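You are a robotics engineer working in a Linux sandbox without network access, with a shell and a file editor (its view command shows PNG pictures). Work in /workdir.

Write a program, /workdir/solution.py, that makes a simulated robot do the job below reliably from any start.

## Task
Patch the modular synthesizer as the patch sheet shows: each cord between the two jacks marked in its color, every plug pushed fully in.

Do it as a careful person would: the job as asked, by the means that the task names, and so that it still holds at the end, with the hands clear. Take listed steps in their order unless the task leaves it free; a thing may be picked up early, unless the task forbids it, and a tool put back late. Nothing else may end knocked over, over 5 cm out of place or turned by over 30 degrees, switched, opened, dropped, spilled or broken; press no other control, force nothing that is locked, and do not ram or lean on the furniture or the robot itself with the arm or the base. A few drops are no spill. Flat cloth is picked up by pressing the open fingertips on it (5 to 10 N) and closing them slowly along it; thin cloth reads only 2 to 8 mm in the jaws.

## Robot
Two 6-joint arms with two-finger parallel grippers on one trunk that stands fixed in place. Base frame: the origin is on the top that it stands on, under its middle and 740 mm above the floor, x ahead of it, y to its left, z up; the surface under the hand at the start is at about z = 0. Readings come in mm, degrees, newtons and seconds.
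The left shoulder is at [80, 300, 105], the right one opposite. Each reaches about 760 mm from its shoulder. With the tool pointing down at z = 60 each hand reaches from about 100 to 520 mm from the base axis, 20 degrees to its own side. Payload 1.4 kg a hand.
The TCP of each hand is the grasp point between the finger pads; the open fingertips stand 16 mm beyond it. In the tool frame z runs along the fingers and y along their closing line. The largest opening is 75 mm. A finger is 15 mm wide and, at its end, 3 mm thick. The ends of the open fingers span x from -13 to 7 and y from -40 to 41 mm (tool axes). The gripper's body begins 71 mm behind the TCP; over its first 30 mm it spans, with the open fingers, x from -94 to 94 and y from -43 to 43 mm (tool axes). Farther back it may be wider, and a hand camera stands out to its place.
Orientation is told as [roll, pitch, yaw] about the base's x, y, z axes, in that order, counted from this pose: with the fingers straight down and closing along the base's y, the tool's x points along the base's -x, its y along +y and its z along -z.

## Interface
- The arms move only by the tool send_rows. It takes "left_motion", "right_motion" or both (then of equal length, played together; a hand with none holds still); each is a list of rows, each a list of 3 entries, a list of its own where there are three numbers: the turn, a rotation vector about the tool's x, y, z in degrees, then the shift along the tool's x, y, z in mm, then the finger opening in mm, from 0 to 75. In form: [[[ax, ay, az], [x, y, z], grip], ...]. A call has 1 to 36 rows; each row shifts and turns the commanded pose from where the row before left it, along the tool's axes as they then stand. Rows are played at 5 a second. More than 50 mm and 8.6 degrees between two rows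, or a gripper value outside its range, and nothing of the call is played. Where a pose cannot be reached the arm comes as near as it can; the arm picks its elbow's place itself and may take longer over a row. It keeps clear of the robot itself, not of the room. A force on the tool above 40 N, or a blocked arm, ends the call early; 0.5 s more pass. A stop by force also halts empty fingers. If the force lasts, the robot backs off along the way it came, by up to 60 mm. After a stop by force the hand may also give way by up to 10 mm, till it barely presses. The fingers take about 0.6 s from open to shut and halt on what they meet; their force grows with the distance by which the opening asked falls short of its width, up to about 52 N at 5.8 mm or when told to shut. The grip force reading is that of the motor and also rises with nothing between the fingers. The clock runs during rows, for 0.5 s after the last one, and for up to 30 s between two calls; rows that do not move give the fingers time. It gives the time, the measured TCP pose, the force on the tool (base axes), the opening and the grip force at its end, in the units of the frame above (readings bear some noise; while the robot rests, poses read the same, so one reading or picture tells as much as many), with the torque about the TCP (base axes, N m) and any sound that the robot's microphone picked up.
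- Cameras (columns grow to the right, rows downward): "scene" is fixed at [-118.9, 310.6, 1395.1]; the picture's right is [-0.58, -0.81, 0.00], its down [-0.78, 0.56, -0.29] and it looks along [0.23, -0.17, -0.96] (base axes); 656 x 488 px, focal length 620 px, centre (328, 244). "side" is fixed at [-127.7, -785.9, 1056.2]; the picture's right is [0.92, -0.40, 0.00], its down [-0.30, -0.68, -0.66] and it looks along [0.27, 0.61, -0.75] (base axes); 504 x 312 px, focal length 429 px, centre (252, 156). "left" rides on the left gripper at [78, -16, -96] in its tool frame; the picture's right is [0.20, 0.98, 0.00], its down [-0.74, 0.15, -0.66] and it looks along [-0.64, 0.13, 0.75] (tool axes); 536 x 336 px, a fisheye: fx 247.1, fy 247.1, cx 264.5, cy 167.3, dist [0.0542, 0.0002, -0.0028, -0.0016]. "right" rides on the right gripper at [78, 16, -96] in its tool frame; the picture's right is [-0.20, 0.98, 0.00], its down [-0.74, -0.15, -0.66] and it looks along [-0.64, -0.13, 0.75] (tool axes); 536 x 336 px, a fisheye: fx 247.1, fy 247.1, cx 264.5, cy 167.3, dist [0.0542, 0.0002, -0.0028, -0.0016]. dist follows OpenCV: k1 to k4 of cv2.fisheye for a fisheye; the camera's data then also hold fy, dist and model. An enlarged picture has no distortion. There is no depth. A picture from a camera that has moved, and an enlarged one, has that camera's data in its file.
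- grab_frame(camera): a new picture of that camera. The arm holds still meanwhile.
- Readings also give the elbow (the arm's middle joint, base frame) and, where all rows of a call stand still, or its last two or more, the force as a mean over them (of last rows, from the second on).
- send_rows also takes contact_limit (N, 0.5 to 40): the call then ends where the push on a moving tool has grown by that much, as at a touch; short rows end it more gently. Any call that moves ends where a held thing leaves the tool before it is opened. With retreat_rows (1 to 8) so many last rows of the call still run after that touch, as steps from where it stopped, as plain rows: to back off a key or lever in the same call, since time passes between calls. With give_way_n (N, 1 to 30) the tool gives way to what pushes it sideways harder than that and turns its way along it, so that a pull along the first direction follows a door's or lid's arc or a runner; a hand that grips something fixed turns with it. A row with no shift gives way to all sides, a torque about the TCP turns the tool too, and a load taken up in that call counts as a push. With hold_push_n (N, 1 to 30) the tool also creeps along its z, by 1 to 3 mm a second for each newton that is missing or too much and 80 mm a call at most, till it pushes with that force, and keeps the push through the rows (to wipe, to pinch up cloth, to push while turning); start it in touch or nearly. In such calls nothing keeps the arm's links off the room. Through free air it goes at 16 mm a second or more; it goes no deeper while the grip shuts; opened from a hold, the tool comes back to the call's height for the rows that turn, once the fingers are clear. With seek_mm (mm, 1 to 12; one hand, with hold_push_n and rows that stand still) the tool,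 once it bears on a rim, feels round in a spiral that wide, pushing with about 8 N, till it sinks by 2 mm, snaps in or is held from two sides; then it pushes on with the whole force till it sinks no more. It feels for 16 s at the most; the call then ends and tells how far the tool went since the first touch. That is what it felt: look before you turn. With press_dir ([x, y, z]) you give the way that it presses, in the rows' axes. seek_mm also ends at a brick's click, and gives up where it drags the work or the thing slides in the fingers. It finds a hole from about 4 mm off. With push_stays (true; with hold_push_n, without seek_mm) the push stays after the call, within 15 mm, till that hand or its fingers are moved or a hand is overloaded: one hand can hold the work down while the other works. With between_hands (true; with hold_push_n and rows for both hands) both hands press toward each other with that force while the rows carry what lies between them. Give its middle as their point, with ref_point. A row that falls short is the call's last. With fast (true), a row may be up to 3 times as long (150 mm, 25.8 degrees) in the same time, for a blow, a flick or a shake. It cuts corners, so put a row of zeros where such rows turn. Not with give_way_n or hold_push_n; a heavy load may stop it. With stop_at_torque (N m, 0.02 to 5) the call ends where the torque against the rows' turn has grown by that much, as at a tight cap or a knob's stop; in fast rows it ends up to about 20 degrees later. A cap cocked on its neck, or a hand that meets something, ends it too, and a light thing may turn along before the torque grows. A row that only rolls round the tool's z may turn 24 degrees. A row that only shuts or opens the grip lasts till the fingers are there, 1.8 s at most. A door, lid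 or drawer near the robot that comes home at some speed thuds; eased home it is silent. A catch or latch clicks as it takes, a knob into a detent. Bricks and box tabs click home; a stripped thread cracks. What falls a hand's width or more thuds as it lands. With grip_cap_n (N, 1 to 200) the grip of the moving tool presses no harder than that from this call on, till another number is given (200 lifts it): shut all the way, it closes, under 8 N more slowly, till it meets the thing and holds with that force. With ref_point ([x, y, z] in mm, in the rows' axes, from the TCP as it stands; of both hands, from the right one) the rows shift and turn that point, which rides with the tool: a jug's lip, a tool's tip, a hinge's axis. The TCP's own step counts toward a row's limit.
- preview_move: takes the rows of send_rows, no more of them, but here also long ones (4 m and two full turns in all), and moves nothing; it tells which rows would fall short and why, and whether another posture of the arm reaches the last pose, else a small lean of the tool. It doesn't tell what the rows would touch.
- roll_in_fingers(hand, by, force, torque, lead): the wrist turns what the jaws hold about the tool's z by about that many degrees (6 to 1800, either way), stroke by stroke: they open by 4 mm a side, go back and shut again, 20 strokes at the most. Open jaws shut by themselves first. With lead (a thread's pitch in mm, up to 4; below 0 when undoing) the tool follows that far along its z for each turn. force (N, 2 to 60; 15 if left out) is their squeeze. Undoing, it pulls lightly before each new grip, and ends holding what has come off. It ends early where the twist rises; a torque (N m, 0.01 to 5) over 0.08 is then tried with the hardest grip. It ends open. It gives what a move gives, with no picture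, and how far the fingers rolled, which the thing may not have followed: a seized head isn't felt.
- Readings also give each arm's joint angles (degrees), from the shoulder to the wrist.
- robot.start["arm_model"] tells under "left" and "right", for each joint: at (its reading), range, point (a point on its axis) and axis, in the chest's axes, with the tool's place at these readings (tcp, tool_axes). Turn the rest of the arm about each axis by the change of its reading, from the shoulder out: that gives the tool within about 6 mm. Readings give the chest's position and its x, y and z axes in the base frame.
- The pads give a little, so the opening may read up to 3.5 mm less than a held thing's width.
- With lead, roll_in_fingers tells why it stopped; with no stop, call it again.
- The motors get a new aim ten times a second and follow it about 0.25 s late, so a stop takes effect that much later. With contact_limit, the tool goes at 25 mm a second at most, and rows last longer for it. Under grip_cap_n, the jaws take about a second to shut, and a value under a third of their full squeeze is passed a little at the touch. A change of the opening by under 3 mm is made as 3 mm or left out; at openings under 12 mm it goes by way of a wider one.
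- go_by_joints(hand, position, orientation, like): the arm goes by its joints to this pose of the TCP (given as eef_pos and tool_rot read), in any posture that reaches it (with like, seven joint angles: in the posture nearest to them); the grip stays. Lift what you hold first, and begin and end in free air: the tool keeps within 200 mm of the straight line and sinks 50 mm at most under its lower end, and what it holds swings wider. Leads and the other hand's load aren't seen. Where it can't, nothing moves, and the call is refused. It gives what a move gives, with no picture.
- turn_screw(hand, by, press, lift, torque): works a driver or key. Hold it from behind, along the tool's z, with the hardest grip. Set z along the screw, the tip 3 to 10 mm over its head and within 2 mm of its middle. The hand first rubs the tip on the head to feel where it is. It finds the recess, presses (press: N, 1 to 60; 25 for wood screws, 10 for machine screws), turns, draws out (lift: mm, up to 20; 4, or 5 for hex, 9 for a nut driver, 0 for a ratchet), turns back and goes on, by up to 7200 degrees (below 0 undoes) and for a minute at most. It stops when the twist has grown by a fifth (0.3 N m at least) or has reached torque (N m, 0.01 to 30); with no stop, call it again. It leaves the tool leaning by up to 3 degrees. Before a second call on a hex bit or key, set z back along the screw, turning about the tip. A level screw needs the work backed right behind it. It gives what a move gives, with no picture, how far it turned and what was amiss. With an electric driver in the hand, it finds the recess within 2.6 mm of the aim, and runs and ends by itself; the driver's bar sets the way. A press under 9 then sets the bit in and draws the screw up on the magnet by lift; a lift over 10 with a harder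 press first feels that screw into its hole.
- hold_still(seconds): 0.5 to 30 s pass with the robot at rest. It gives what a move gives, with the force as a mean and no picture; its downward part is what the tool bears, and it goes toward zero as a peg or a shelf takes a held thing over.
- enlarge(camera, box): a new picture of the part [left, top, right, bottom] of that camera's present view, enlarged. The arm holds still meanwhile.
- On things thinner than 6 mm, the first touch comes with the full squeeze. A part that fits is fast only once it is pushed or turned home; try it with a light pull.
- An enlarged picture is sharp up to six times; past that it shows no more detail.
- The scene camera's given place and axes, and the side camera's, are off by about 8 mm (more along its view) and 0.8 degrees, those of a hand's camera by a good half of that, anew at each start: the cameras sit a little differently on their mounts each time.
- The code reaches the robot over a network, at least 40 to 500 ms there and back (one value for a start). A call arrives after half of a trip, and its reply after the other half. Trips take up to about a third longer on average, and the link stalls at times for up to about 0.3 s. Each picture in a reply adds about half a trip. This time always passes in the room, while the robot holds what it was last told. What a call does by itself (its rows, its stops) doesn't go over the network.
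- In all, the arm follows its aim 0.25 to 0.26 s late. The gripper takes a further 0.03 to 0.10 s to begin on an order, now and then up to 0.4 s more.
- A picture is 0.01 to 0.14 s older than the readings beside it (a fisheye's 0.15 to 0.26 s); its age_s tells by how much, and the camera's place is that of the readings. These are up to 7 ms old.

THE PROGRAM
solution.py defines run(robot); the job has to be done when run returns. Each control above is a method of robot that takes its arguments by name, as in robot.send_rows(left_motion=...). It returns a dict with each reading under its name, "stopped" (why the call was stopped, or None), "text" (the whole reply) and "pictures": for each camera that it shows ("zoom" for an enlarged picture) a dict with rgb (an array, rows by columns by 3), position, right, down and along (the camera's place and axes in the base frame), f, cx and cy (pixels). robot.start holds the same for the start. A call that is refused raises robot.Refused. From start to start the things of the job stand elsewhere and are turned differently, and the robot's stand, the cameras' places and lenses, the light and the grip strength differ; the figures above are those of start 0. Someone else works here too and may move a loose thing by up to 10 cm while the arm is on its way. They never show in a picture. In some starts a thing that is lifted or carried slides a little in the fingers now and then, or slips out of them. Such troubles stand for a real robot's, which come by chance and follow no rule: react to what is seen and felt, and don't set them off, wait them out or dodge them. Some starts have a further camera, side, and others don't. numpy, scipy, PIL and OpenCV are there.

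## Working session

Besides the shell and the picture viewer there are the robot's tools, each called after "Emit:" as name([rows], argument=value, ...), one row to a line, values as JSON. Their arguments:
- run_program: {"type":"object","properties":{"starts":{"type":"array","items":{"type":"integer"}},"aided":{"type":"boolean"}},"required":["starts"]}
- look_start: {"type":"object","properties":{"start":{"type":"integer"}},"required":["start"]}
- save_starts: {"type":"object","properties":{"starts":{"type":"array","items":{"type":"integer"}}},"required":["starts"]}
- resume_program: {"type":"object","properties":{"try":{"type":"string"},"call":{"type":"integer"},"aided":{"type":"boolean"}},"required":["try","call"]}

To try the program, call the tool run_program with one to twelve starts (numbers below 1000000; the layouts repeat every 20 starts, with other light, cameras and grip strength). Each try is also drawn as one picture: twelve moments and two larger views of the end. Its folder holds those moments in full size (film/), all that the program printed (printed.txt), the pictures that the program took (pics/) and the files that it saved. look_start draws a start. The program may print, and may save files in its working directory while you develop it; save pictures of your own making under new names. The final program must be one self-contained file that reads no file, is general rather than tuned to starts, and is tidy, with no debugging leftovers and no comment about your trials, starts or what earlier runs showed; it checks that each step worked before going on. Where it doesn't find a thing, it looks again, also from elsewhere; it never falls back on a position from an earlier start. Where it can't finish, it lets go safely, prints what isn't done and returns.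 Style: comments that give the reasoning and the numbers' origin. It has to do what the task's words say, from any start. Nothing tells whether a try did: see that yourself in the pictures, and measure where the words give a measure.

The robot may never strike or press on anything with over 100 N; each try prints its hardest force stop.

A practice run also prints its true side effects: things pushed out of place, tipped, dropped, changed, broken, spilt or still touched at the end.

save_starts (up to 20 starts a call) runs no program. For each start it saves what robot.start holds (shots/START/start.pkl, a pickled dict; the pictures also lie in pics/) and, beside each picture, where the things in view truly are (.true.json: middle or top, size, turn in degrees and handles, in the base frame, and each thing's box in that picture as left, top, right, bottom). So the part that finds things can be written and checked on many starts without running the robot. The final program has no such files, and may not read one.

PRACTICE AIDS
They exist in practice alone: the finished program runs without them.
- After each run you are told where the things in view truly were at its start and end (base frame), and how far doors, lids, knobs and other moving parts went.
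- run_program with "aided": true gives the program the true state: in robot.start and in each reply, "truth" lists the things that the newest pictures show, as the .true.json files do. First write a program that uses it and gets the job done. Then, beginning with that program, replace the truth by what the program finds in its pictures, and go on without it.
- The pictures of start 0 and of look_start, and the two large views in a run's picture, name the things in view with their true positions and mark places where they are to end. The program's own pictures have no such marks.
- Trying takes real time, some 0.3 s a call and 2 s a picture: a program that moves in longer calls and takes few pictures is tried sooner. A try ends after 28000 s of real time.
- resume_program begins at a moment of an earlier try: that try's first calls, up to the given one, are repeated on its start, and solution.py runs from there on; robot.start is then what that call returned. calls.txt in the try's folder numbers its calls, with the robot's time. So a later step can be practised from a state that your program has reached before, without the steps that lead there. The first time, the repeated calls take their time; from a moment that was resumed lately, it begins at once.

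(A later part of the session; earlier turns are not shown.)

```bash
cd /workdir; cat m/e_arm.py m/f_plan.py
```

```text
# ------------------------------------------------------------------------------------- the arms

JOINTS = [0, 1, 3, 4, 5, 6]  # the third of the seven readings is a dummy
# N m per radian, from the force readings against the lag behind the command.
STIFFNESS = np.array([80.0, 80, 80, 10, 10, 10])


class Chain:
    """An arm's joints as its readings have them."""

    SQUARE = np.array([0.0, 0, 90, 0, 90, 0])

    def __init__(self, start, side):
        model, chest = start['arm_model'][side], np.array(start['chest position'])
        self.home, self.range = np.array(model['at'])[JOINTS], np.array(model['range'])[JOINTS]
        self.range[2, 0] = 28  # the elbow is straight at 14 degrees; nearer, it loses control
        self.points = np.array(model['point'])[JOINTS] + chest
        self.axes = unit(np.array(model['axis'])[JOINTS])
        self.tcp = np.array(model['tcp']) + chest
        self.tool = Rotation.from_matrix(np.array(model['tool_axes']).T).as_matrix()
        # The links, taken in the posture with the upper arm upright and all the rest level.
        tcp, self.level_tool, points, axes = self.forward(self.SQUARE)
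        wrist = np.r_[points[4, :2], points[5, 2]]  # where the last two axes meet
        self.to_wrist = (wrist - tcp) @ self.level_tool
        self.links = np.diff(np.vstack([points[:4], wrist]), axis=0) @ [1, 0, 1j]
        self.senses = np.round(axes[range(6), [2, 1, 1, 1, 2, 0]])

    def forward(self, q):
        """The tool's place and axes, and each joint's place and axis."""
        R, t, points, axes = np.eye(3), np.zeros(3), [], []
        for axis, point, angle in zip(self.axes, self.points, q - self.home):
            points.append(R @ point + t)
            axes.append(R @ axis)
            R = R @ turn(axis * angle)
            t = points[-1] - R @ point
        return R @ self.tcp + t, R @ self.tool, np.array(points), np.array(axes)

    def inverse(self, p, R):
        """Joint angles for a pose, with the elbow up; the joints' ranges are not heeded."""
        wrist = p + R @ self.to_wrist - self.points[0]
        swing = azimuth_of(wrist)
        pitch, side, roll = Rotation.from_matrix(
            turn(-swing * UP) @ R @ self.level_tool.T).as_euler('YZX', True)
        # In the arm's upright plane, points are complex numbers: ahead and up.
        foot, upper, fore, last = self.links
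        span = norm(wrist[:2]) + 1j * wrist[2] - foot - last * np.exp(-1j * np.radians(pitch))
        cosine = (abs(span) ** 2 + abs(upper) ** 2 - abs(fore) ** 2) / (2 * abs(span * upper))
        elbow = abs(upper) * span / abs(span) * np.exp(1j * np.arccos(np.clip(cosine, -1, 1)))
        first, second = np.angle([upper / elbow, fore / (span - elbow)], deg=True)
        q = self.SQUARE + self.senses * [swing, first, second - first, wrapped(pitch - second),
                                         side, roll]
        P, Q, points, axes = self.forward(q)  # one step more for the model's rounded figures
        J = np.vstack([np.cross(axes, P - points).T, 200 * axes.T])
        error = np.r_[p - P, 200 * cv2.Rodrigues(R @ Q.T)[0].ravel()]
        return q + np.degrees(np.linalg.solve(J.T @ J + np.eye(6), J.T @ error)).clip(-1, 1)

    def weight(self, q):
        """Roughly the torque (N m) with which each joint bears the links beyond it."""
        P, R, points, axes = self.forward(q)
        middles = np.array([points[1:3].mean(0), points[2:4].mean(0), points[4], points[5],
                            P - R @ [46, 0, 95]])
        kilos = np.triu(np.tile([1.3, 1.0, 0.5, 0.4, 0.7], (6, 1)), -1)
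        levers = np.cross(axes[:, None], points[:, None] - middles)[..., 2]
        return 9.8e-3 * (kilos * levers).sum(1)


class Hand:
    """An arm that knows where its tool truly is, and moves it there in spite of friction.

    Its errors are a vector that is fitted to where the hand camera finds itself over the panel.
    """

    # Each joint's offset, sag (per N m) and backlash; the camera's shift and turn on its mount;
    # the base's shift and tilt in the world. Means and spreads are from fits to many views.
    OFFSET, SAG, BACKLASH = slice(0, 6), slice(6, 12), slice(12, 18)
    MOUNT_SHIFT, MOUNT_TURN = slice(18, 21), slice(21, 24)
    BASE_SHIFT, BASE_TILT = slice(24, 27), slice(27, 29)
    MEAN = np.r_[np.zeros(6), 0, .06, .06, .3, .35, 0, -.15, -.07, -.03, -.03, -.07, -.04,
                 np.zeros(11)]
    SPREAD = np.r_[1, 1, 1, 2.5, 2, 3, .001, .04, .08, .15, .2, .001, [.04] * 6,
                   3, 3, 7, .4, .4, .4, 12, 12, 8, .25, .25]

    def __init__(self, robot, side):
        self.robot, self.side, self.chain = robot, side, Chain(robot.start, side)
        self.errors, self.sightings = self.MEAN.copy(), []
        self.q, self.way = self.chain.home, np.zeros(6)  # way: where each joint is in its backlash
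        # How far the command has to lead each joint to move it, upward and downward.
        self.friction = np.outer([1, -1], [.35, .9, .8, .7, .65, .6])
        self._read(robot.start)
        self.lens = View(robot.start['pictures'][side])
        self.mount_p, self.mount_R = (self.lens.p - self.p) @ self.R, self.R.T @ self.lens.R
        self.opening = min(self.width, 75.0)
        self.anchor()

    def _read(self, reply):
        def reading(name):
            return np.array(reply[f'{self.side}_{name}'], float)

        self.reply, self.width = reply, float(reading('gripper_width'))
        self.p, self.force = reading('eef_pos'), reading('contact_force')
        self.R = Rotation.from_euler('xyz', reading('tool_rot'), True).as_matrix() @ TOOL_DOWN
        q = self.chain.inverse(self.p, self.R)  # finer than the joint angles are told
        self.way = np.clip(self.way + (q - self.q) / 0.15, -1, 1)
        self.q = q

    def anchor(self):
        """Make the commanded pose, from which the rows count, a known one: the present."""
        self.aim_q, self.aim = self.q, (self.p, self.R)
        angles = Rotation.from_matrix(self.R @ TOOL_DOWN).as_euler('xyz', True)
        try:
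            self._read(self.robot.go_by_joints(
                hand=self.side, position=self.p.tolist(), orientation=angles.tolist(),
                like=np.insert(self.q, 2, 0).tolist()))
        except self.robot.Refused:
            pass  # after a stop the command rests within millimetres of the tool anyway

    # ---- where the tool and the camera truly are

    def _true(self, q, way, weight, errors):
        q = q + errors[self.OFFSET] + errors[self.SAG] * weight + errors[self.BACKLASH] * way
        p, R = self.chain.forward(q)[:2]
        tilt, foot = turn(np.r_[errors[self.BASE_TILT], 0]), self.chain.points[0]
        return tilt @ (p - foot) + foot + errors[self.BASE_SHIFT], tilt @ R

    def _eye(self, p, R, errors):
        return (p + R @ (self.mount_p + self.mount_R @ errors[self.MOUNT_SHIFT]),
                R @ self.mount_R @ turn(errors[self.MOUNT_TURN]))

    def pose(self, q=None):
        """The tool's true pose, now or at other joint readings."""
        q = self.q if q is None else q
        return self._true(q, self.way, self.chain.weight(q), self.errors)

    def _placed(self, picture):
        view = View(picture)
        p, R = self._eye(*self.pose(), self.errors)
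        return view.placed(p, R @ (self.R @ self.mount_R).T @ view.R)

    def eye_at(self, p, R):
        """The hand camera as it will stand with the tool at this pose."""
        return self.lens.placed(*self._eye(p, R, self.errors))

    def look(self):
        return self._placed(self.robot.grab_frame(camera=self.side)['pictures'][self.side])

    def look_at(self, point, radius):
        """An enlarged view of so many mm round a point."""
        box = self.eye_at(*self.pose()).box_round(point, radius, True)
        return self._placed(self.robot.enlarge(camera=self.side, box=box)['pictures']['zoom'])

    def take_bearings(self, panel):
        """Find the camera's place from the panel and learn from it; False if it wasn't seen."""
        view = self.look()
        found = len(self.sightings) >= 3 and panel.locate(view, False) or panel.locate(view, True)
        # Once the arm is known, a surprise of a centimetre means that labels were mistaken.
        if not found or len(self.sightings) >= 6 and norm(found.p - view.p) > 10:
            return False
        self.sightings.append((self.q, self.way, self.chain.weight(self.q), found.p, found.R))

        def misfit(z):
            errors, rows = self.MEAN + z * self.SPREAD, []
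            for q, way, weight, p, R in self.sightings:
                P, Q = self._eye(*self._true(q, way, weight, errors), errors)
                rows.append(np.r_[(P - p) / 0.4, cv2.Rodrigues(Q @ R.T)[0].ravel() / 0.002])
            rows[-1] = 4 * rows[-1]  # the next move is made here, so this view has to fit best
            return np.concatenate([z] + rows)

        z = least_squares(misfit, (self.errors - self.MEAN) / self.SPREAD, max_nfev=4).x
        self.errors = self.MEAN + z * self.SPREAD
        return True

    def joints_for(self, p, R, margin=2.0):
        """Joint readings that put the tool truly at this pose."""
        tilt, foot = turn(np.r_[self.errors[self.BASE_TILT], 0]), self.chain.points[0]
        q = self.chain.inverse((p - foot - self.errors[self.BASE_SHIFT]) @ tilt + foot, tilt.T @ R)
        q = q - self.errors[self.OFFSET]
        q = q - self.errors[self.SAG] * self.chain.weight(q)
        if self.room(q) < margin:
            raise Unreachable('out of reach')
        return q

    def room(self, q):
        """Degrees left to the nearest end of a joint's range."""
        return np.minimum(q - self.chain.range[:, 0], self.chain.range[:, 1] - q).min()

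    def meets_itself(self, q):
        """Whether the robot would hold back from this joint command to keep clear of itself."""
        over = np.r_[q[0], 30, 80, 60, q[4:]]  # an open posture from which to come down
        rows, (p, R) = [], self.aim
        for stop in [*np.linspace(self.aim_q, over, 6)[1:], q]:
            P, Q = self.chain.forward(stop)[:2]
            rows.append([turn_vector(R.T @ Q).tolist(), ((P - p) @ R).tolist(), 26])
            p, R = P, Q
        text = self.robot.preview_move(**{f'{self.side}_motion': rows})['text']
        return f'row {len(rows)}' in text

    # ---- moving

    def rows_to(self, path):
        """Rows through these joint commands, each within 40 mm and 8 degrees."""
        rows, (p, R) = [], self.aim
        for q in path:
            P, Q = self.chain.forward(np.clip(q, *(self.chain.range + [0.7, -0.7]).T))[:2]
            spin = turn_vector(R.T @ Q)
            n = int(max(norm(P - p) / 40, norm(spin) / 8)) + 1
            rows += [[(spin / n).tolist(), ((P - p) @ R @ turn(spin * k / n) / n).tolist(),
                      self.opening] for k in range(n)]
            p, R = P, Q
        return rows, (p, R)

    def command(self, path=(), opening=None, rest=2, **options):
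        """Send joint commands as they are, then rest for some rows. Returns what was heard."""
        if opening is not None:
            self.opening = float(opening)
        rows, aim = self.rows_to(path)
        rows += [[[0, 0, 0], [0, 0, 0], self.opening]] * rest
        heard = ''
        for k in range(0, len(rows), 36):
            reply = self.robot.send_rows(**{f'{self.side}_motion': rows[k:k + 36]}, **options)
            self._read(reply)
            heard += ' '.join(re.findall('heard:(.*)', reply['text']))
            if reply['stopped'] or 'short' in reply['text']:
                self.anchor()
                raise Trouble(f"the {self.side} arm stopped ({reply['stopped'] or 'fell short'})")
        self.aim = aim
        if len(path):
            self.aim_q = path[-1]
        return heard

    def follow(self, path, free=True, push=None, **options):
        """Go through joint readings, with the command ahead by each joint's friction.

        With push (a point of the tool and a force), it is also ahead by what that force takes.
        """
        backlash = self.errors[self.BACKLASH]
        commands, last = [], self.q + backlash * self.way
        for q in path:
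            way = np.sign(q - last) * (np.abs(q - last) > 0.04)
            lead = np.select([way > 0, way < 0], self.friction,
                             np.clip(self.aim_q - self.q, *self.friction[::-1]))
            commands.append(q + lead - backlash * np.where(way == 0, self.way, way))
            last = q
        if push:
            commands = [self.pushing(q, *push) for q in commands]
        heard = self.command(commands, **options)
        if free:  # nothing was touched, so what is left of the lead is the friction here
            lag = np.clip(self.aim_q - self.q, -2.5, 2.5)
            self.friction = np.where([way > 0, way < 0], lag, self.friction)
        return heard

    def swing(self, *stops, **options):
        """Go to joint readings one after another, all joints evenly."""
        path = [self.q]
        for q in stops:
            path += list(np.linspace(path[-1], q, int(np.abs(q - path[-1]).max() / 6) + 2)[1:])
        return self.follow(path[1:], **options)

    def line_path(self, q, *poses, step=25):
        """Joint readings along straight lines from q through true poses."""
        path, (p, R) = [], self.pose(q)
        for P, Q in poses:
            spin = turn_vector(Q @ R.T)
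            n = int(max(norm(P - p) / step, norm(spin) / 6)) + 1
            for t in np.arange(1, n + 1) / n:
                path.append(self.joints_for(p + t * (P - p), turn(t * spin) @ R, 1))
            p, R = P, Q
        return path

    def line(self, *poses, step=25, **options):
        return self.follow(self.line_path(self.q, *poses, step=step), **options)

    def settle(self, p, R, within=0.7):
        """Go to a pose in free air, and again while friction leaves the tool off it."""
        for _ in range(4):
            self.line((p, R))
            if norm((self.pose()[0] - p) * [1, 1, 0.4]) < within:
                return

    def pushing(self, q, point, force):
        """The command that makes the tool, held at q, push with this force at a point of it."""
        p, R, points, axes = self.chain.forward(q)
        torque = np.cross(axes, p + R @ point - points) @ force / 1000
        return q + np.degrees(torque / STIFFNESS)


# --------------------------------------------------------------------------------- the planning

PINCH = np.array([-3.0, 0, 9])  # where in the tool the pads hold a barrel that lies on the mat
DEEP_PINCH = np.array([-3.0, 0, 6])  # and where they can hold one that stands in a jack
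UPRIGHT = 67.0  # the angle from the tool's x to a plug that has been swung upright
SWING_LEAN = 90 - UPRIGHT  # so the tool leans this much while it holds a plug vertical
PARKED = np.array([-105.0, 10, 80, 75, 90, 0])  # outward, out of the fixed camera's way
SLACK = 280.0  # of a cord's 370 mm, what is left to span when it has risen over the case
HELD_LEVEL, HELD_UPRIGHT = (Plug('', PINCH, heading(0, angle)) for angle in (22, UPRIGHT))
< truncated lines 295-311 >
...a, b, 3)[:2] for a, b in zip(FINGER_SHAPE, FINGER_SHAPE[1:])]
                            + [FINGER_SHAPE[-1:]])
    fingers = [[x, side * (opening / 2 + thick), z] for z, back, front, thick in levels
               for x in np.linspace(back, front, 4 if z > -10 else 7) for side in (-1, 1)]
    body = list(itertools.product(np.linspace(-96, 10, 7), (-43, 0, 43), (-65, -100)))
    camera = hand.mount_p + [13, 0, -15] + 12 * np.array(list(itertools.product((-1, 1), repeat=3)))
    return np.vstack([fingers, body, camera])


def shortfall(value, wanted):
    return max(wanted - value, 0.0)


def cord_needed(plug, point):
    """To span from a plug to a point, as seen from above."""
    return norm((plug.at(PLUG_END) - point)[:2])


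@dataclass
class Choice:
    """One way to do a step: the poses that have to be reached, the first being the working one."""
    cost: float
    poses: list
    opening: float = 2 * BARREL_RADIUS
    aside: np.ndarray = None  # how far the hand stands off the plug's middle to clear a wall
    push_at: np.ndarray = None  # a point of the tool that pushes down in the second pose


def cost_of(choice):
    return np.inf if choice is None else choice.cost


class Planner:
    """Chooses how a hand takes, swings, inserts or lays down a plug among the things there are."""

    def __init__(self, panel, hands, sheet):
        self.panel, self.hands, self.sheet = panel, hands, sheet
        self.standing = {}  # jack: the plug in it, home or not
        self.loose, self.views = [], []

    def lying(self, colour):
        return [plug for plug in self.loose if plug.colour == colour]

    def floor_under(self, points):
        on = self.panel.local(points)
        on_mat = to_box(on[..., :2], [MAT_FRONT, -MAT_HALF_WIDTH], [MAT_BACK, MAT_HALF_WIDTH]) < 0
        return MAT_TOP * on_mat

    def clearance(self, points, but=None):
        """The least distance of points from the synthesizer, the sheet and the standing plugs."""
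        gaps = [self.panel.distance(points)]
        gaps += [to_segment(points, *plug.at([0, PLUG_END])) - BARREL_RADIUS
                 for jack, plug in self.standing.items() if jack != but]
        along, up = unit(self.sheet[0] - self.sheet[7]), unit(self.sheet[8] - self.sheet[0])
        on_sheet = (points - self.sheet[:8].mean(0)) @ np.array([along, up, np.cross(along, up)]).T
        gaps.append(to_box(on_sheet, [-220, -130, -5], [220, 210, 5]))
        return np.min(gaps)

    def own_clearance(self, hand, q, opening):
        """The gripper's distance from its own upper arm, the arms' feet and the mast."""
        p, R, joints, _ = hand.chain.forward(q)
        points = p + gripper_points(hand, opening) @ R.T
        gaps = [to_segment(points, joints[1], joints[2]) - 35,
                to_segment(points, 0 * UP, 900 * UP) - 40]
        for foot in (other.chain.points[0] * [1, 1, 0] for other in self.hands):
            gaps.append(to_segment(points, foot, foot + 105 * UP) - 50)
        return np.min(gaps)

    def cheapest(self, hand, choices):
        """The best choice within reach.

        It costs to be near a joint's end or the robot itself, or stretched out, where the arm's
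        errors are least known.
        """
        best = None
        for choice in sorted(choices, key=lambda c: c.cost):
            if best and choice.cost >= best.cost:
                break
            try:
                joints = [hand.joints_for(*pose, 3) for pose in choice.poses]
            except Unreachable:
                continue
            choice.cost += shortfall(min(map(hand.room, joints)), 10)
            choice.cost += 0.3 * shortfall(joints[0][2], 60)
            if choice.push_at is not None:  # the command for a push lies far beyond the pose
                joints.append(hand.pushing(joints[1], choice.push_at, -28 * UP))
            gaps = [self.own_clearance(hand, q, choice.opening) for q in joints]
            choice.cost += 0.5 * shortfall(min(gaps), 45)
            if min(gaps) > 5 and choice.cost < cost_of(best):
                # The elbow is folded 3 degrees more, as friction's lead may do.
                tightest = joints[np.argmin(gaps)] + [0, 0, 3, 0, 0, 0]
                if min(gaps) > 55 or not hand.meets_itself(tightest):
                    best = choice
        return best

    def viewpoints(self, hand):
        """Joints from which the hand camera sees much of the panel, each unlike those before."""
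        foot, found = hand.chain.points[0], []
        for x, y, twist, lean in itertools.product((0, 35, 70), range(-140, 141, 35),
                                                   (-50, -25, 0, 25, 50), (0, -12, -24)):
            p = self.panel.world([x, y, 95])
            R = tool_axes(180 + 0.7 * azimuth_of(p - foot) + twist, lean)
            eye, marks = hand.eye_at(p, R), self.panel.world(Panel.MARKS)
            count = (eye.sees(marks, 35) & (norm(marks - eye.p) < 290)).sum()
            try:
                q = hand.joints_for(p, R, 10)
            except Unreachable:
                continue
            if count >= 18 and q[2] > 45 and self.own_clearance(hand, q, 30) > 55:
                found.append((count, q))
        left, chosen = [q for _, q in sorted(found, key=lambda pair: -pair[0])], []
        while left and len(chosen) < 10:
            chosen.append(left.pop(0))
            # The last joint's errors turn the camera only a little, so its spread counts less.
            left.sort(key=lambda q: -norm((q - chosen) * [1, 1, 1, 1, 1, 0.4]).min())
        return chosen

    def _grip_at(self, hand, plug, R, opening, others):
        """The choice of having the pads on this plug's barrel; None if they hit something.

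        Beside a wall the hand stands off the middle, so that one finger slides down the wall and
        wedges the plug away from it.
        """
        p = plug.middle - R @ PINCH
        shape = gripper_points(hand, opening)
        points = p + shape @ R.T
        on_panel = self.panel.beside(plug.middle) < 0
        floor = PANEL_TOP + 1 if on_panel else self.floor_under(plug.middle)
        lift = max(floor - points[:8, 2].min(), 0)
        if lift > 5 or points[shape[:, 2] < -40, 2].min() + lift < floor + 12:
            return None
        p, points = p + lift * UP, points + lift * UP
        away = unit(R[:, 1] * [1, 1, 0])
        away *= np.sign(np.diff(self.panel.distance(plug.middle + np.outer([-1, 1], away))))
        for aside in (0,) if on_panel else (0, 3, 6, 9):
            gap = self.clearance(points[points[:, 2] > floor + 6 * on_panel - 1] + aside * away)
            if gap > (0 if on_panel or aside == 9 else 3):
                break
        else:
            return None
        nudge = min([to_segment(points, *other.at([0, PLUG_END])).min() for other in others
                     if norm(other.middle - plug.middle) > 10], default=99) - BARREL_RADIUS
        cost = (2 * shortfall(gap, 10) + 3 * aside + shortfall(nudge, 4) + 2 * max(lift - 1.5, 0)
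                + (28 - opening) / 2)
        p = p + aside * away
        return Choice(cost, [(p, R), (p + 25 * UP, R)], opening, aside * away)

    def grasp(self, hand, plug, backward=False):
        """How to take a plug: camera side toward its tip, or toward its cord if backward.

        The more the fingers lean toward the tip, the less the plug has to be swung. Beside a wall
        the hand is set askew, so that its body clears; the closing pads turn the plug into line.
        """
        steep = abs(plug.way[2]) > 0.9  # then it can be taken from any side
        liked = -SWING_LEAN if steep else 0 if backward else 24
        skews = range(0, 360, 20) if steep else (0, -15, 15)
        rolls = (0,) if steep or self.panel.distance(plug.middle) > 60 else (0, -10, 10, -20, 20, -30, 30)
        choices = []
        for skew, lean, roll, opening in itertools.product(
                skews, (24, 16, 8, 0, -12, -24), rolls, (28, 22)):
            way = turn(skew * UP) @ plug.way
            R = tool_axes(azimuth_of(way) + 180 * backward, lean, roll)
            R = turn(np.degrees(np.cross(R[:, 1], -way * (R[:, 1] @ way)))) @ R
            choice = self._grip_at(hand, plug, R, opening, self.loose)
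            if choice and (steep or opening - 14 > 0.6 * abs(skew)):
                choice.cost += 0.4 * abs(lean - liked) + 0.25 * abs(roll) + 2 * (skew != 0)
                choices.append(choice)
        return self.cheapest(hand, choices)

    def swing(self, hand, held, other_end):
        """Where to swing a plug upright: poses along the arc, then one clear of the wall.

        The tip goes down behind the back wall and stays there while the hand comes up over it.
        A plug that meets the wall too flat would jam there, so the tool leans more at first.
        """
        angle, reach, choices = angle_in_fingers(held), norm((held.at(0) - PINCH)[::2]), []
        for y, slant, lean in itertools.product(range(-168, 169, 21), (0, -10, 10, -20, 20),
                                                (SWING_LEAN, 30, 37)):
            azimuth = azimuth_of(-self.panel.R[:, 0]) + slant
            tip, R = self.panel.world([BACK_WALL + 2, y, -21]), tool_axes(azimuth, -lean)
            first, poses = (tip - R @ held.at(0), R), []
            dip = np.degrees(np.arcsin(unit(R @ (PINCH - held.at(0)))[2]))
            # The tip should slide up the wall early, where friction then helps it turn, and down
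            # at the end, which presses the plug deeper between the pads. The plug also creeps
            # back in them by about 5 mm, so the arc goes on past the vertical.
            for t, rise in ((0.3, 4), (0.65, 4), (1, 1)):
                R = tool_axes(azimuth, -lean + t * (lean - SWING_LEAN))
                pinch = tip + rise * UP - reach * heading(azimuth, -dip - t * (96 - dip))
                poses.append((pinch - R @ PINCH, R))
            points = first[0] + gripper_points(hand, 14) @ first[1].T
            # Cords arch about 50 mm over their plugs, and the camera should stay out of them.
            arches = [norm(points[-8:].mean(0) - self.panel.world(JACKS[jack] + [25, 0, 70]))
                      for jack in self.standing]
            cost = (0.15 * abs(slant) + 0.1 * shortfall(min(arches, default=99), 90)
                    + 0.1 * shortfall(200, norm((tip - other_end)[:2]))
                    + 0.6 * shortfall(angle + lean, 52) + 0.05 * lean)
            if self.clearance(points) > 6:
                clear = poses[-1][0] - 16 * heading(azimuth) + 4 * UP, R
                choices.append(Choice(cost, [first, *poses, clear]))
        return self.cheapest(hand, choices)

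    def insertion(self, hand, held, jack, opening=26):
        """How to hold a plug vertical over a jack: poses with the tip at its mouth, in and over."""
        hole, choices = self.panel.world(JACKS[jack]), []
        for slant in range(-90, 91, 10):
            R = tool_axes(azimuth_of(-self.panel.R[:, 0]) + slant, angle_in_fingers(held) - 90)
            R = turn(np.degrees(np.cross(R @ held.way, -UP))) @ R
            poses = [(hole + height * UP - R @ held.at(0), R) for height in (0, -COLLAR, 18)]
            gap = self.clearance(poses[1][0] + gripper_points(hand, opening) @ R.T, jack)
            if gap > 1:
                choices.append(Choice(0.08 * abs(slant) + shortfall(gap, 8), poses,
                                      push_at=held.at(0)))
        return self.cheapest(hand, choices)

    def laying(self, hand, held, spot):
        """How to lay a held plug down as the spot shows, as nearly level as the tool allows."""
        angle = angle_in_fingers(held)
        backward = abs(angle) > 90
        lean = np.clip(wrapped(angle + 180 * backward), -25, 20)
        choices = []
        for ease, roll in itertools.product((0, 10), (0, -8, 8, -18, 18)):
            R = tool_axes(azimuth_of(spot.way) + 180 * backward, lean - ease, roll)
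            droop = max(-(R @ held.way)[2] * MIDDLE + SHAFT_RADIUS - BARREL_RADIUS, 0)
            place = Plug(spot.colour, spot.middle + droop * UP, spot.way)
            choice = self._grip_at(hand, place, R, 26, [])
            if choice:
                choice.cost += 0.2 * abs(roll) + 0.3 * ease
                choices.append(choice)
        return self.cheapest(hand, choices)

    def spots(self, plug, ends):
        """(cost, plug) for free places on the mat whence the cord reaches these points."""
        places = [(x, side * y) for x in (10, 60, 110, 160) for y in range(240, 420, 20)
                  for side in (-1, 1)] + [(x, y) for x in (190, 205) for y in range(-240, 241, 30)]
        others = [other for other in self.loose if norm(other.middle - plug.middle) > 1]
        cords = [np.max([tint_of(view, c) for c in COLOURS if c != plug.colour], 0)
                 for view in self.views]
        found = []
        for (x, y), slant in itertools.product(places, range(-120, 121, 20)):
            spot = Plug(plug.colour, self.panel.world([x, y, MAT_TOP + BARREL_RADIUS - PANEL_TOP]),
                        self.panel.R @ heading(180 + slant))
            line = spot.at(np.arange(0, PLUG_END + 25, 3))
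            gap = min([to_segment(line, *other.at([0, PLUG_END])).min() for other in others],
                      default=99)
            if gap < 27 or self.panel.beside(line).min() < 10 or \
                    self.panel.local(line[:25])[:, 0].max() > MAT_BACK - 22:
                continue
            covered = max(((view.sample(image, line[None]) > 0.15) & view.sees(line)).sum()
                          for view, image in zip(self.views, cords))
            # A twist in its cord rolls a plug sideways by up to 25 mm.
            rolled = line[:25] + np.multiply.outer([-25, 25], np.cross(UP, spot.way))[:, None]
            spans = np.array([cord_needed(spot, end) for end in ends])
            found.append((0.05 * spans[0] + 0.5 * shortfall(SLACK - 20, spans[0])
                          + 0.2 * np.maximum(spans[1:] - SLACK, 0).sum() + 0.03 * abs(slant)
                          + 4 * covered + shortfall(self.panel.beside(rolled).min(), 28), spot))
        return sorted(found, key=lambda pair: pair[0])

    def lookout(self, hand, point):
        """How to hold the camera so that it sees a point, clear of the fingers and the case."""
        choices = []
        for slant, lean in itertools.product(range(-90, 91, 30), (10, 0, -15, -30)):
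            R = self.panel.R @ tool_axes(180 + slant, lean)
            eye = point - 270 * R @ heading(180, 70)  # the point is seen just ahead of the fingers
            hidden = shortfall(self.panel.distance(np.linspace(point, eye, 40)).min(), 7)
            p = eye - R @ hand.mount_p
            if self.clearance(p + gripper_points(hand, 30) @ R.T) > 60:
                choices.append(Choice(3 * hidden + 0.03 * abs(slant) + 0.1 * abs(lean), [(p, R)]))
        return self.cheapest(hand, choices)
```

```bash
cd /workdir; sed -n 1,330p m/g_job.py
```

```text
# -------------------------------------------------------------------------------------- the job

LIGHT_GRIP, FULL_GRIP = 6, 200  # a plug turns between the pads under the light one
FREE_HEIGHT = 190.0  # empty fingertips pass over the cords' arches
CARRY_HEIGHT = 145.0  # a carried plug passes over most of them, and hardly pulls on its own cord
SIDEWAYS = np.array([0, 1.0, 0])  # in the tool, the line along which the fingers close
FINE = (3, 1.5, 0.8, 0.4, 0.25)  # edge widths for fitting a plug in a hand's enlarged picture
# Where a hand looks for a plug that the fixed camera can't see: along the walls, on top, outside.
LOOKOUTS = [(x, side * y, z) for side in (-1, 1) for x, y, z in (
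    (0, 200, -45), (110, 200, -45), (148, 90, -45), (-40, 90, -45), (50, 90, 8), (10, 350, -45),
    (170, 320, -45))]


class Missed(Trouble):
    """The plug is still in the fingers, but not where it was thought to be."""


class Job:
    def __init__(self, robot):
        self.robot = robot
        self.hands = [Hand(robot, side) for side in ('left', 'right')]
        self.scene = View(robot.start['pictures']['scene'])
        self.panel = self.plan = None
        self.patch = {}  # colour: its two jacks
        self.seated = set()  # jacks
        self.held = None  # the plug in the fingers, in the tool's frame
        self.failures = dict.fromkeys(COLOURS, 0)  # since each cord's last progress
        self.last_seen = {}  # colour: where its loose end was left
        self.empty_places = []  # plugs that were sighted, but weren't there at a closer look

    # ---- getting about

    def lifted(self, hand, p, R, height):
        """Joints for this pose raised to a height, the fingers tipped outward if need be."""
        p = p + shortfall(p[2], height) * UP
        across = unit(np.cross(p - hand.chain.points[0], UP))
        for tip in range(0, 70, 6):
            try:
                return hand.joints_for(p, turn(tip * across) @ R, 3)
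            except Unreachable:
                pass
        raise Unreachable('no way up')

    def travel_height(self, R):
        if self.held is None:
            return FREE_HEIGHT + 16
        return CARRY_HEIGHT + max(-(R @ self.held.at(0))[2], 16)

    def rise(self, hand):
        p, R = hand.pose()
        if p[2] < self.travel_height(R) - 5:
            top = self.lifted(hand, p, R, self.travel_height(R))
            hand.follow(self.straight(hand, hand.q, top), free=False)

    @staticmethod
    def straight(hand, start, end):
        try:
            return hand.line_path(start, hand.pose(end))
        except Unreachable:
            return list(np.linspace(start, end, 7)[1:])

    def travel(self, hand, p, R, **options):
        """Straight up, across above everything, and straight down to a pose."""
        for other in self.hands:
            if other is not hand:
                self.park(other)
        goal = hand.joints_for(p, R)
        self.rise(hand)
        hand.swing(self.lifted(hand, p, R, self.travel_height(R)), rest=1, **options)
        hand.follow(self.straight(hand, hand.q, goal))

    def park(self, hand):
        if np.abs(hand.q - PARKED).max() > 5:
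            self.rise(hand)
            hand.swing(np.r_[hand.q[0], PARKED[1:5], hand.q[5] / 2], PARKED)
            hand.anchor()

    # ---- looking

    def scene_at(self, point, radius):
        box = self.scene.box_round(point, radius, False)
        view = View(self.robot.enlarge(camera='scene', box=box)['pictures']['zoom'])
        return view.moved(self.panel.camera_error) if self.panel else view

    def find_panel(self):
        for radius in (130, 160, 200):
            self.scene = View(self.robot.grab_frame(camera='scene')['pictures']['scene'])
            origin, yaw = rough_panel(self.scene)
            views = [self.scene_at(origin + turn(yaw * UP) @ [50, y, 0], radius) for y in (95, -95)]
            try:
                return Panel(views, origin, yaw)
            except Trouble:
                continue
        raise Trouble('the synthesizer was not found')

    def calibrate(self, hand):
        """Look at the panel from unlike postures until the arm's errors are known."""
        for q in self.plan.viewpoints(hand):
            if hand.sightings:
                hand.swing((hand.q + q) / 2 + [0, 0, -8, 0, 0, 0], q)
            else:
                self.travel(hand, *hand.pose(q), opening=28)
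            if hand.take_bearings(self.panel) and len(hand.sightings) == 6:
                break
        if len(hand.sightings) < 3:
            raise Trouble(f'the {hand.side} camera did not find the panel')

    def sheet_views(self):
        """Views of the sheet: the fixed camera's, then a hand's from several places."""
        middle = self.panel.world([370, 0, 60])
        yield self.scene_at(middle, 260)
        hand = min(self.hands, key=lambda h: norm(h.chain.points[0] - middle))
        for x, y, z, lean in ((110, 0, 170, 60), (60, 80, 200, 65), (60, -80, 200, 65),
                              (0, 0, 160, 70)):
            try:
                self.travel(hand, self.panel.world([x, y, z]), self.panel.R @ tool_axes(180, -lean))
            except Unreachable:
                continue
            yield hand.look_at(middle, 280)

    def hole(self, jack):
        return self.panel.world(JACKS[jack])

    def plug_in(self, jack, colour, depth=COLLAR):
        return Plug(colour, self.hole(jack) + (MIDDLE - depth) * UP, -UP)

    def open_jacks(self, colour):
        return [jack for jack in self.patch[colour] if jack not in self.seated]

    def jacks_holding(self, colour):
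        return [jack for jack, plug in self.plan.standing.items() if plug.colour == colour]

    def gather(self, views, colour):
        """The best sightings of a colour's loose plugs, one for each that is left."""
        plugs, standing = [], [self.plan.standing[jack] for jack in self.jacks_holding(colour)]
        for view in views if len(standing) < 2 else ():
            if (colour, 'plugs') not in view.maps:
                view.maps[colour, 'plugs'] = lying_plugs(view, colour, self.panel)
            # A standing plug is a coloured spot too.
            plugs += [plug for plug in view.maps[colour, 'plugs'] if all(
                norm(view.pixel(plug.middle) - view.pixel(other.middle))
                > 20 * view.f / norm(plug.middle - view.p) for other in standing)]
        kept = []
        for plug in sorted(plugs, key=lambda plug: -plug.score + 0.06 * sum(
                other.colour == colour and norm(other.middle - plug.middle) < 15
                for other in self.empty_places)):
            if all(norm(plug.middle - other.middle) > 12 for other in kept):
                kept.append(plug)
        return kept[:2 - len(standing)]

    def survey(self):
        """Find the loose plugs with the fixed camera."""
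        for hand in self.hands:
            self.park(hand)
        self.plan.views = [self.scene_at(self.panel.world([80, y, -45]), 240)
                           for y in (390, 130, -130, -390)]
        self.plan.loose = [plug for colour in self.patch
                           for plug in self.gather(self.plan.views, colour)]

    def search(self, colour):
        """Find a colour's loose plugs with the hands' cameras, which see behind the case too."""
        near, views, plugs = self.last_seen.get(colour, self.panel.o), [], []
        for point in sorted(self.panel.world(LOOKOUTS), key=lambda point: norm(point - near)):
            ways = [(choice.cost + 0.01 * norm(point - hand.chain.points[0]), hand, choice)
                    for hand in self.hands for choice in [self.plan.lookout(hand, point)] if choice]
            if not ways:
                continue
            _, hand, choice = min(ways, key=lambda way: way[0])
            self.travel(hand, *choice.poses[0])
            views.append(hand.look_at(point, 100))
            plugs = self.gather(views, colour)
            if len(plugs) + len(self.jacks_holding(colour)) == 2:
                break
        if plugs:
            self.plan.loose = [plug for plug in self.plan.loose if plug.colour != colour] + plugs

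    def look_at_held(self, hand):
        p, R = hand.pose()
        view = hand.look_at(p + R @ self.held.at(34), 44)
        return view.placed((view.p - p) @ R, R.T @ view.R)

    def measure_held(self, hand, views, angles):
        """Find the plug in the fingers, from views in the tool's frame and guesses of its angle."""
        colour, middle = self.held.colour, self.held.middle * [1, 0, 1]
        # The flat pads leave it free only in their own plane.
        fits = [fit_plug(views, Plug(colour, middle, heading(0, angle)), SIDEWAYS,
                         [5, 1, 3, 0.7, 8], FINE) for angle in angles]
        plug = max(fits, key=lambda fit: fit.score)
        if not 11 < hand.width < 15 or plug.score < 0.14:
            raise Trouble(f'the {colour} plug is not in the fingers as it should be')
        self.held = plug

    def standing_proud(self, hand, jack):
        """How far the plug in a jack is seen to stand out from home; None if it isn't seen."""
        home = self.plug_in(jack, self.plan.standing[jack].colour)
        proud = drawn_back(hand.look_at(home.middle + 5 * UP, 42), home)
        if proud is not None:
            self.plan.standing[jack] = self.plug_in(jack, home.colour, COLLAR - proud)
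        return proud

    # ---- handling a plug

    def pick(self, hand, plug, backward=False):
        """Take a loose plug by its barrel with the light grip, and lift it a little."""
        def planned():
            choice = self.plan.grasp(hand, plug, backward)
            if choice is None:
                raise Trouble(f'the {plug.colour} plug cannot be taken where it lies')
            return choice

        def confirmed(views, spread, widths):
            fit = fit_plug(views, plug, side, spread, widths)
            if not any(is_seen(view, fit) for view in views):
                self.empty_places.append(plug)
                raise Trouble(f'the {plug.colour} plug is not where it was seen')
            return fit

        # Two views from either side tell whether it lies flat or leans on something.
        choice, side, views = planned(), unit(np.cross(UP, plug.way)), []
        p, R = choice.poses[0]
        height = max(p[2] + 50, PANEL_TOP + 35)
        for shift in (25, -25):
            q = self.lifted(hand, p + shift * side + 2 * choice.aside, R, height)
            if views:
                hand.swing(q)
            else:
                self.travel(hand, *hand.pose(q), opening=choice.opening)
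            views.append(hand.look_at(plug.at(40), 62))
        plug = confirmed(views, [6, 6, 8, 10, 15], (4, 2.5, 1.5, 0.8))
        choice = planned()
        p, R = choice.poses[0]
        away = unit(choice.aside)
        hand.line((p + 6 * away + shortfall(p[2], height - 15) * UP, R),
                  (p + 6 * away + 22 * UP, R), opening=choice.opening)
        seen = confirmed([hand.look_at(plug.at(38), 48)], [3, 3, 1.5, 3, 3], FINE[:4])
        p = p + (seen.middle - plug.middle) * [1, 1, 0.5]
        hand.settle(p + 2 * away + 12 * UP, R, 1.2)
        if norm(choice.aside) > 4:  # let the wall guide the finger down behind the plug
            p = p - 4 * away - 2 * UP
            hand.line((p + 14 * UP, R), step=4, free=False)
        for again in (True, False):
            hand.line((p - 2.5 * UP, R), step=7, free=False)  # the fingertips just touch down
            hand.command(opening=0, rest=8, grip_cap_n=LIGHT_GRIP)
            self.held = Plug(plug.colour, PINCH, unit(seen.way @ R * [1, 0, 1]))
            hand.line((p + 12 * away + 25 * UP, R), free=False)
            self.measure_held(hand, [self.look_at_held(hand)], [angle_in_fingers(self.held)])
            off = (self.held.middle - PINCH) * [1, 0, 1]
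            if not again or off[2] < 4.5 and abs(off[0]) < 6:
                break
            # Held by the very fingertips, a plug would turn out of them when it is swung.
            p = p + 12 * away
            hand.line((p, R), step=7, free=False)
            hand.command(opening=24, rest=3)
            self.held, p, away = None, p + R @ off, 0 * away

    def swing_upright(self, hand, other_end):
        """Turn the plug between the pads against the back wall, grip it hard and measure it."""
        choice = self.plan.swing(hand, self.held, other_end)
        if choice is None:
            raise Trouble('the back wall is out of reach')
        (p, R), *arc, clear = choice.poses
        toward, angle = unit(R[:, 0] * [1, 1, 0]), angle_in_fingers(self.held)
        if angle < UPRIGHT - 5:
            self.travel(hand, p - 12 * toward, R)
            hand.command(rest=1, grip_cap_n=LIGHT_GRIP)
            hand.settle(p - 3 * toward, R, 1.5)
            # Turning the plug takes about half the grip's force, which bends the soft wrist by
            # a centimetre. Push harder until the hand has truly come over the tip.
            force = 0.5 * LIGHT_GRIP
            hand.line(*arc, step=5, free=False, push=(PINCH, force * toward))
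            p, R = arc[-1]
            for _ in range(3):
                short = (p - hand.pose()[0]) @ toward
                if short < 2:
                    break
                force += 0.3 * short
                hand.line((p, R), step=4, free=False, push=(PINCH, force * toward))
            hand.line(clear, free=False)
            hand.command(rest=4, grip_cap_n=FULL_GRIP)
            self.held = Plug(self.held.colour, self.held.middle + [-4, 0, 3], HELD_UPRIGHT.way)
        else:
            self.travel(hand, *clear, grip_cap_n=FULL_GRIP)
        views = []
        for height in clear[0][2] + [16, 36]:  # here the plain mat is behind the plug
            hand.follow(self.straight(hand, hand.q, self.lifted(hand, *clear, height)))
            views.append(self.look_at_held(hand))
        self.measure_held(hand, views, (UPRIGHT, 45, 15))

    def enter(self, hand, jack):
        """Set the upright plug into a jack, as far as it goes without force, and open the fingers."""
        choice = self.plan.insertion(hand, self.held, jack)
        if choice is None:
            raise Trouble(f'{jack_name(jack)} is out of reach')
        p, R = choice.poses[0]
        self.travel(hand, p + 16 * UP, R)
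        hand.take_bearings(self.panel)
        slid = drawn_back(self.look_at_held(hand), self.held) or 0
        if abs(slid) > 2:
            raise Missed('the plug has slid in the fingers')
        ahead, aside = unit(R[:, 0] * [1, 1, 0]), R[:, 1]
        if len(self.plan.standing) > 1:
            # Sweep cords away from the jack with the shaft, or the collar would clamp them.
            circle = heading(azimuth_of(ahead) + np.arange(0, 361, 45))
            hand.line((p + 3 * UP, R), *[(p + 2.5 * UP + 17 * way, R) for way in circle],
                      (p + 5 * UP, R), step=15, free=False, rest=0)
        # The camera judges least well how far the tip is from it, so try that way first.
        for shift in (0, 2.5 * ahead, -2.5 * ahead, 2.5 * aside, -2.5 * aside, 5 * ahead,
                      -5 * ahead):
            hand.settle(p + shift + 4 * UP, R)
            hand.line((p + shift - 15 * UP, R), step=5, free=False)
            if hand.pose()[0][2] < p[2] - 6:
                self.push(hand, self.held.at(0), 4, 8, 11, 14)
                hand.command(np.linspace(hand.aim_q, hand.q, 3)[1:])
                if hand.pose()[0][2] < p[2] - 11:
                    break
            hand.line((p + shift + 6 * UP, R), step=8, free=False)
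        else:
            raise Missed(f'the plug did not enter {jack_name(jack)}')
        self.plan.standing[jack] = self.plug_in(jack, self.held.colour, p[2] - hand.pose()[0][2])
        self.held = None
        hand.command(opening=26, rest=4)
        self.standing_proud(hand, jack)

    @staticmethod
    def push(hand, tip, *forces):
        """Push a plug straight down; True if it was heard to snap in.

        A command that merely lies below the plug would bend the soft wrist and jam the shaft,
        so each joint is given the very torque of a vertical push.
        """
```

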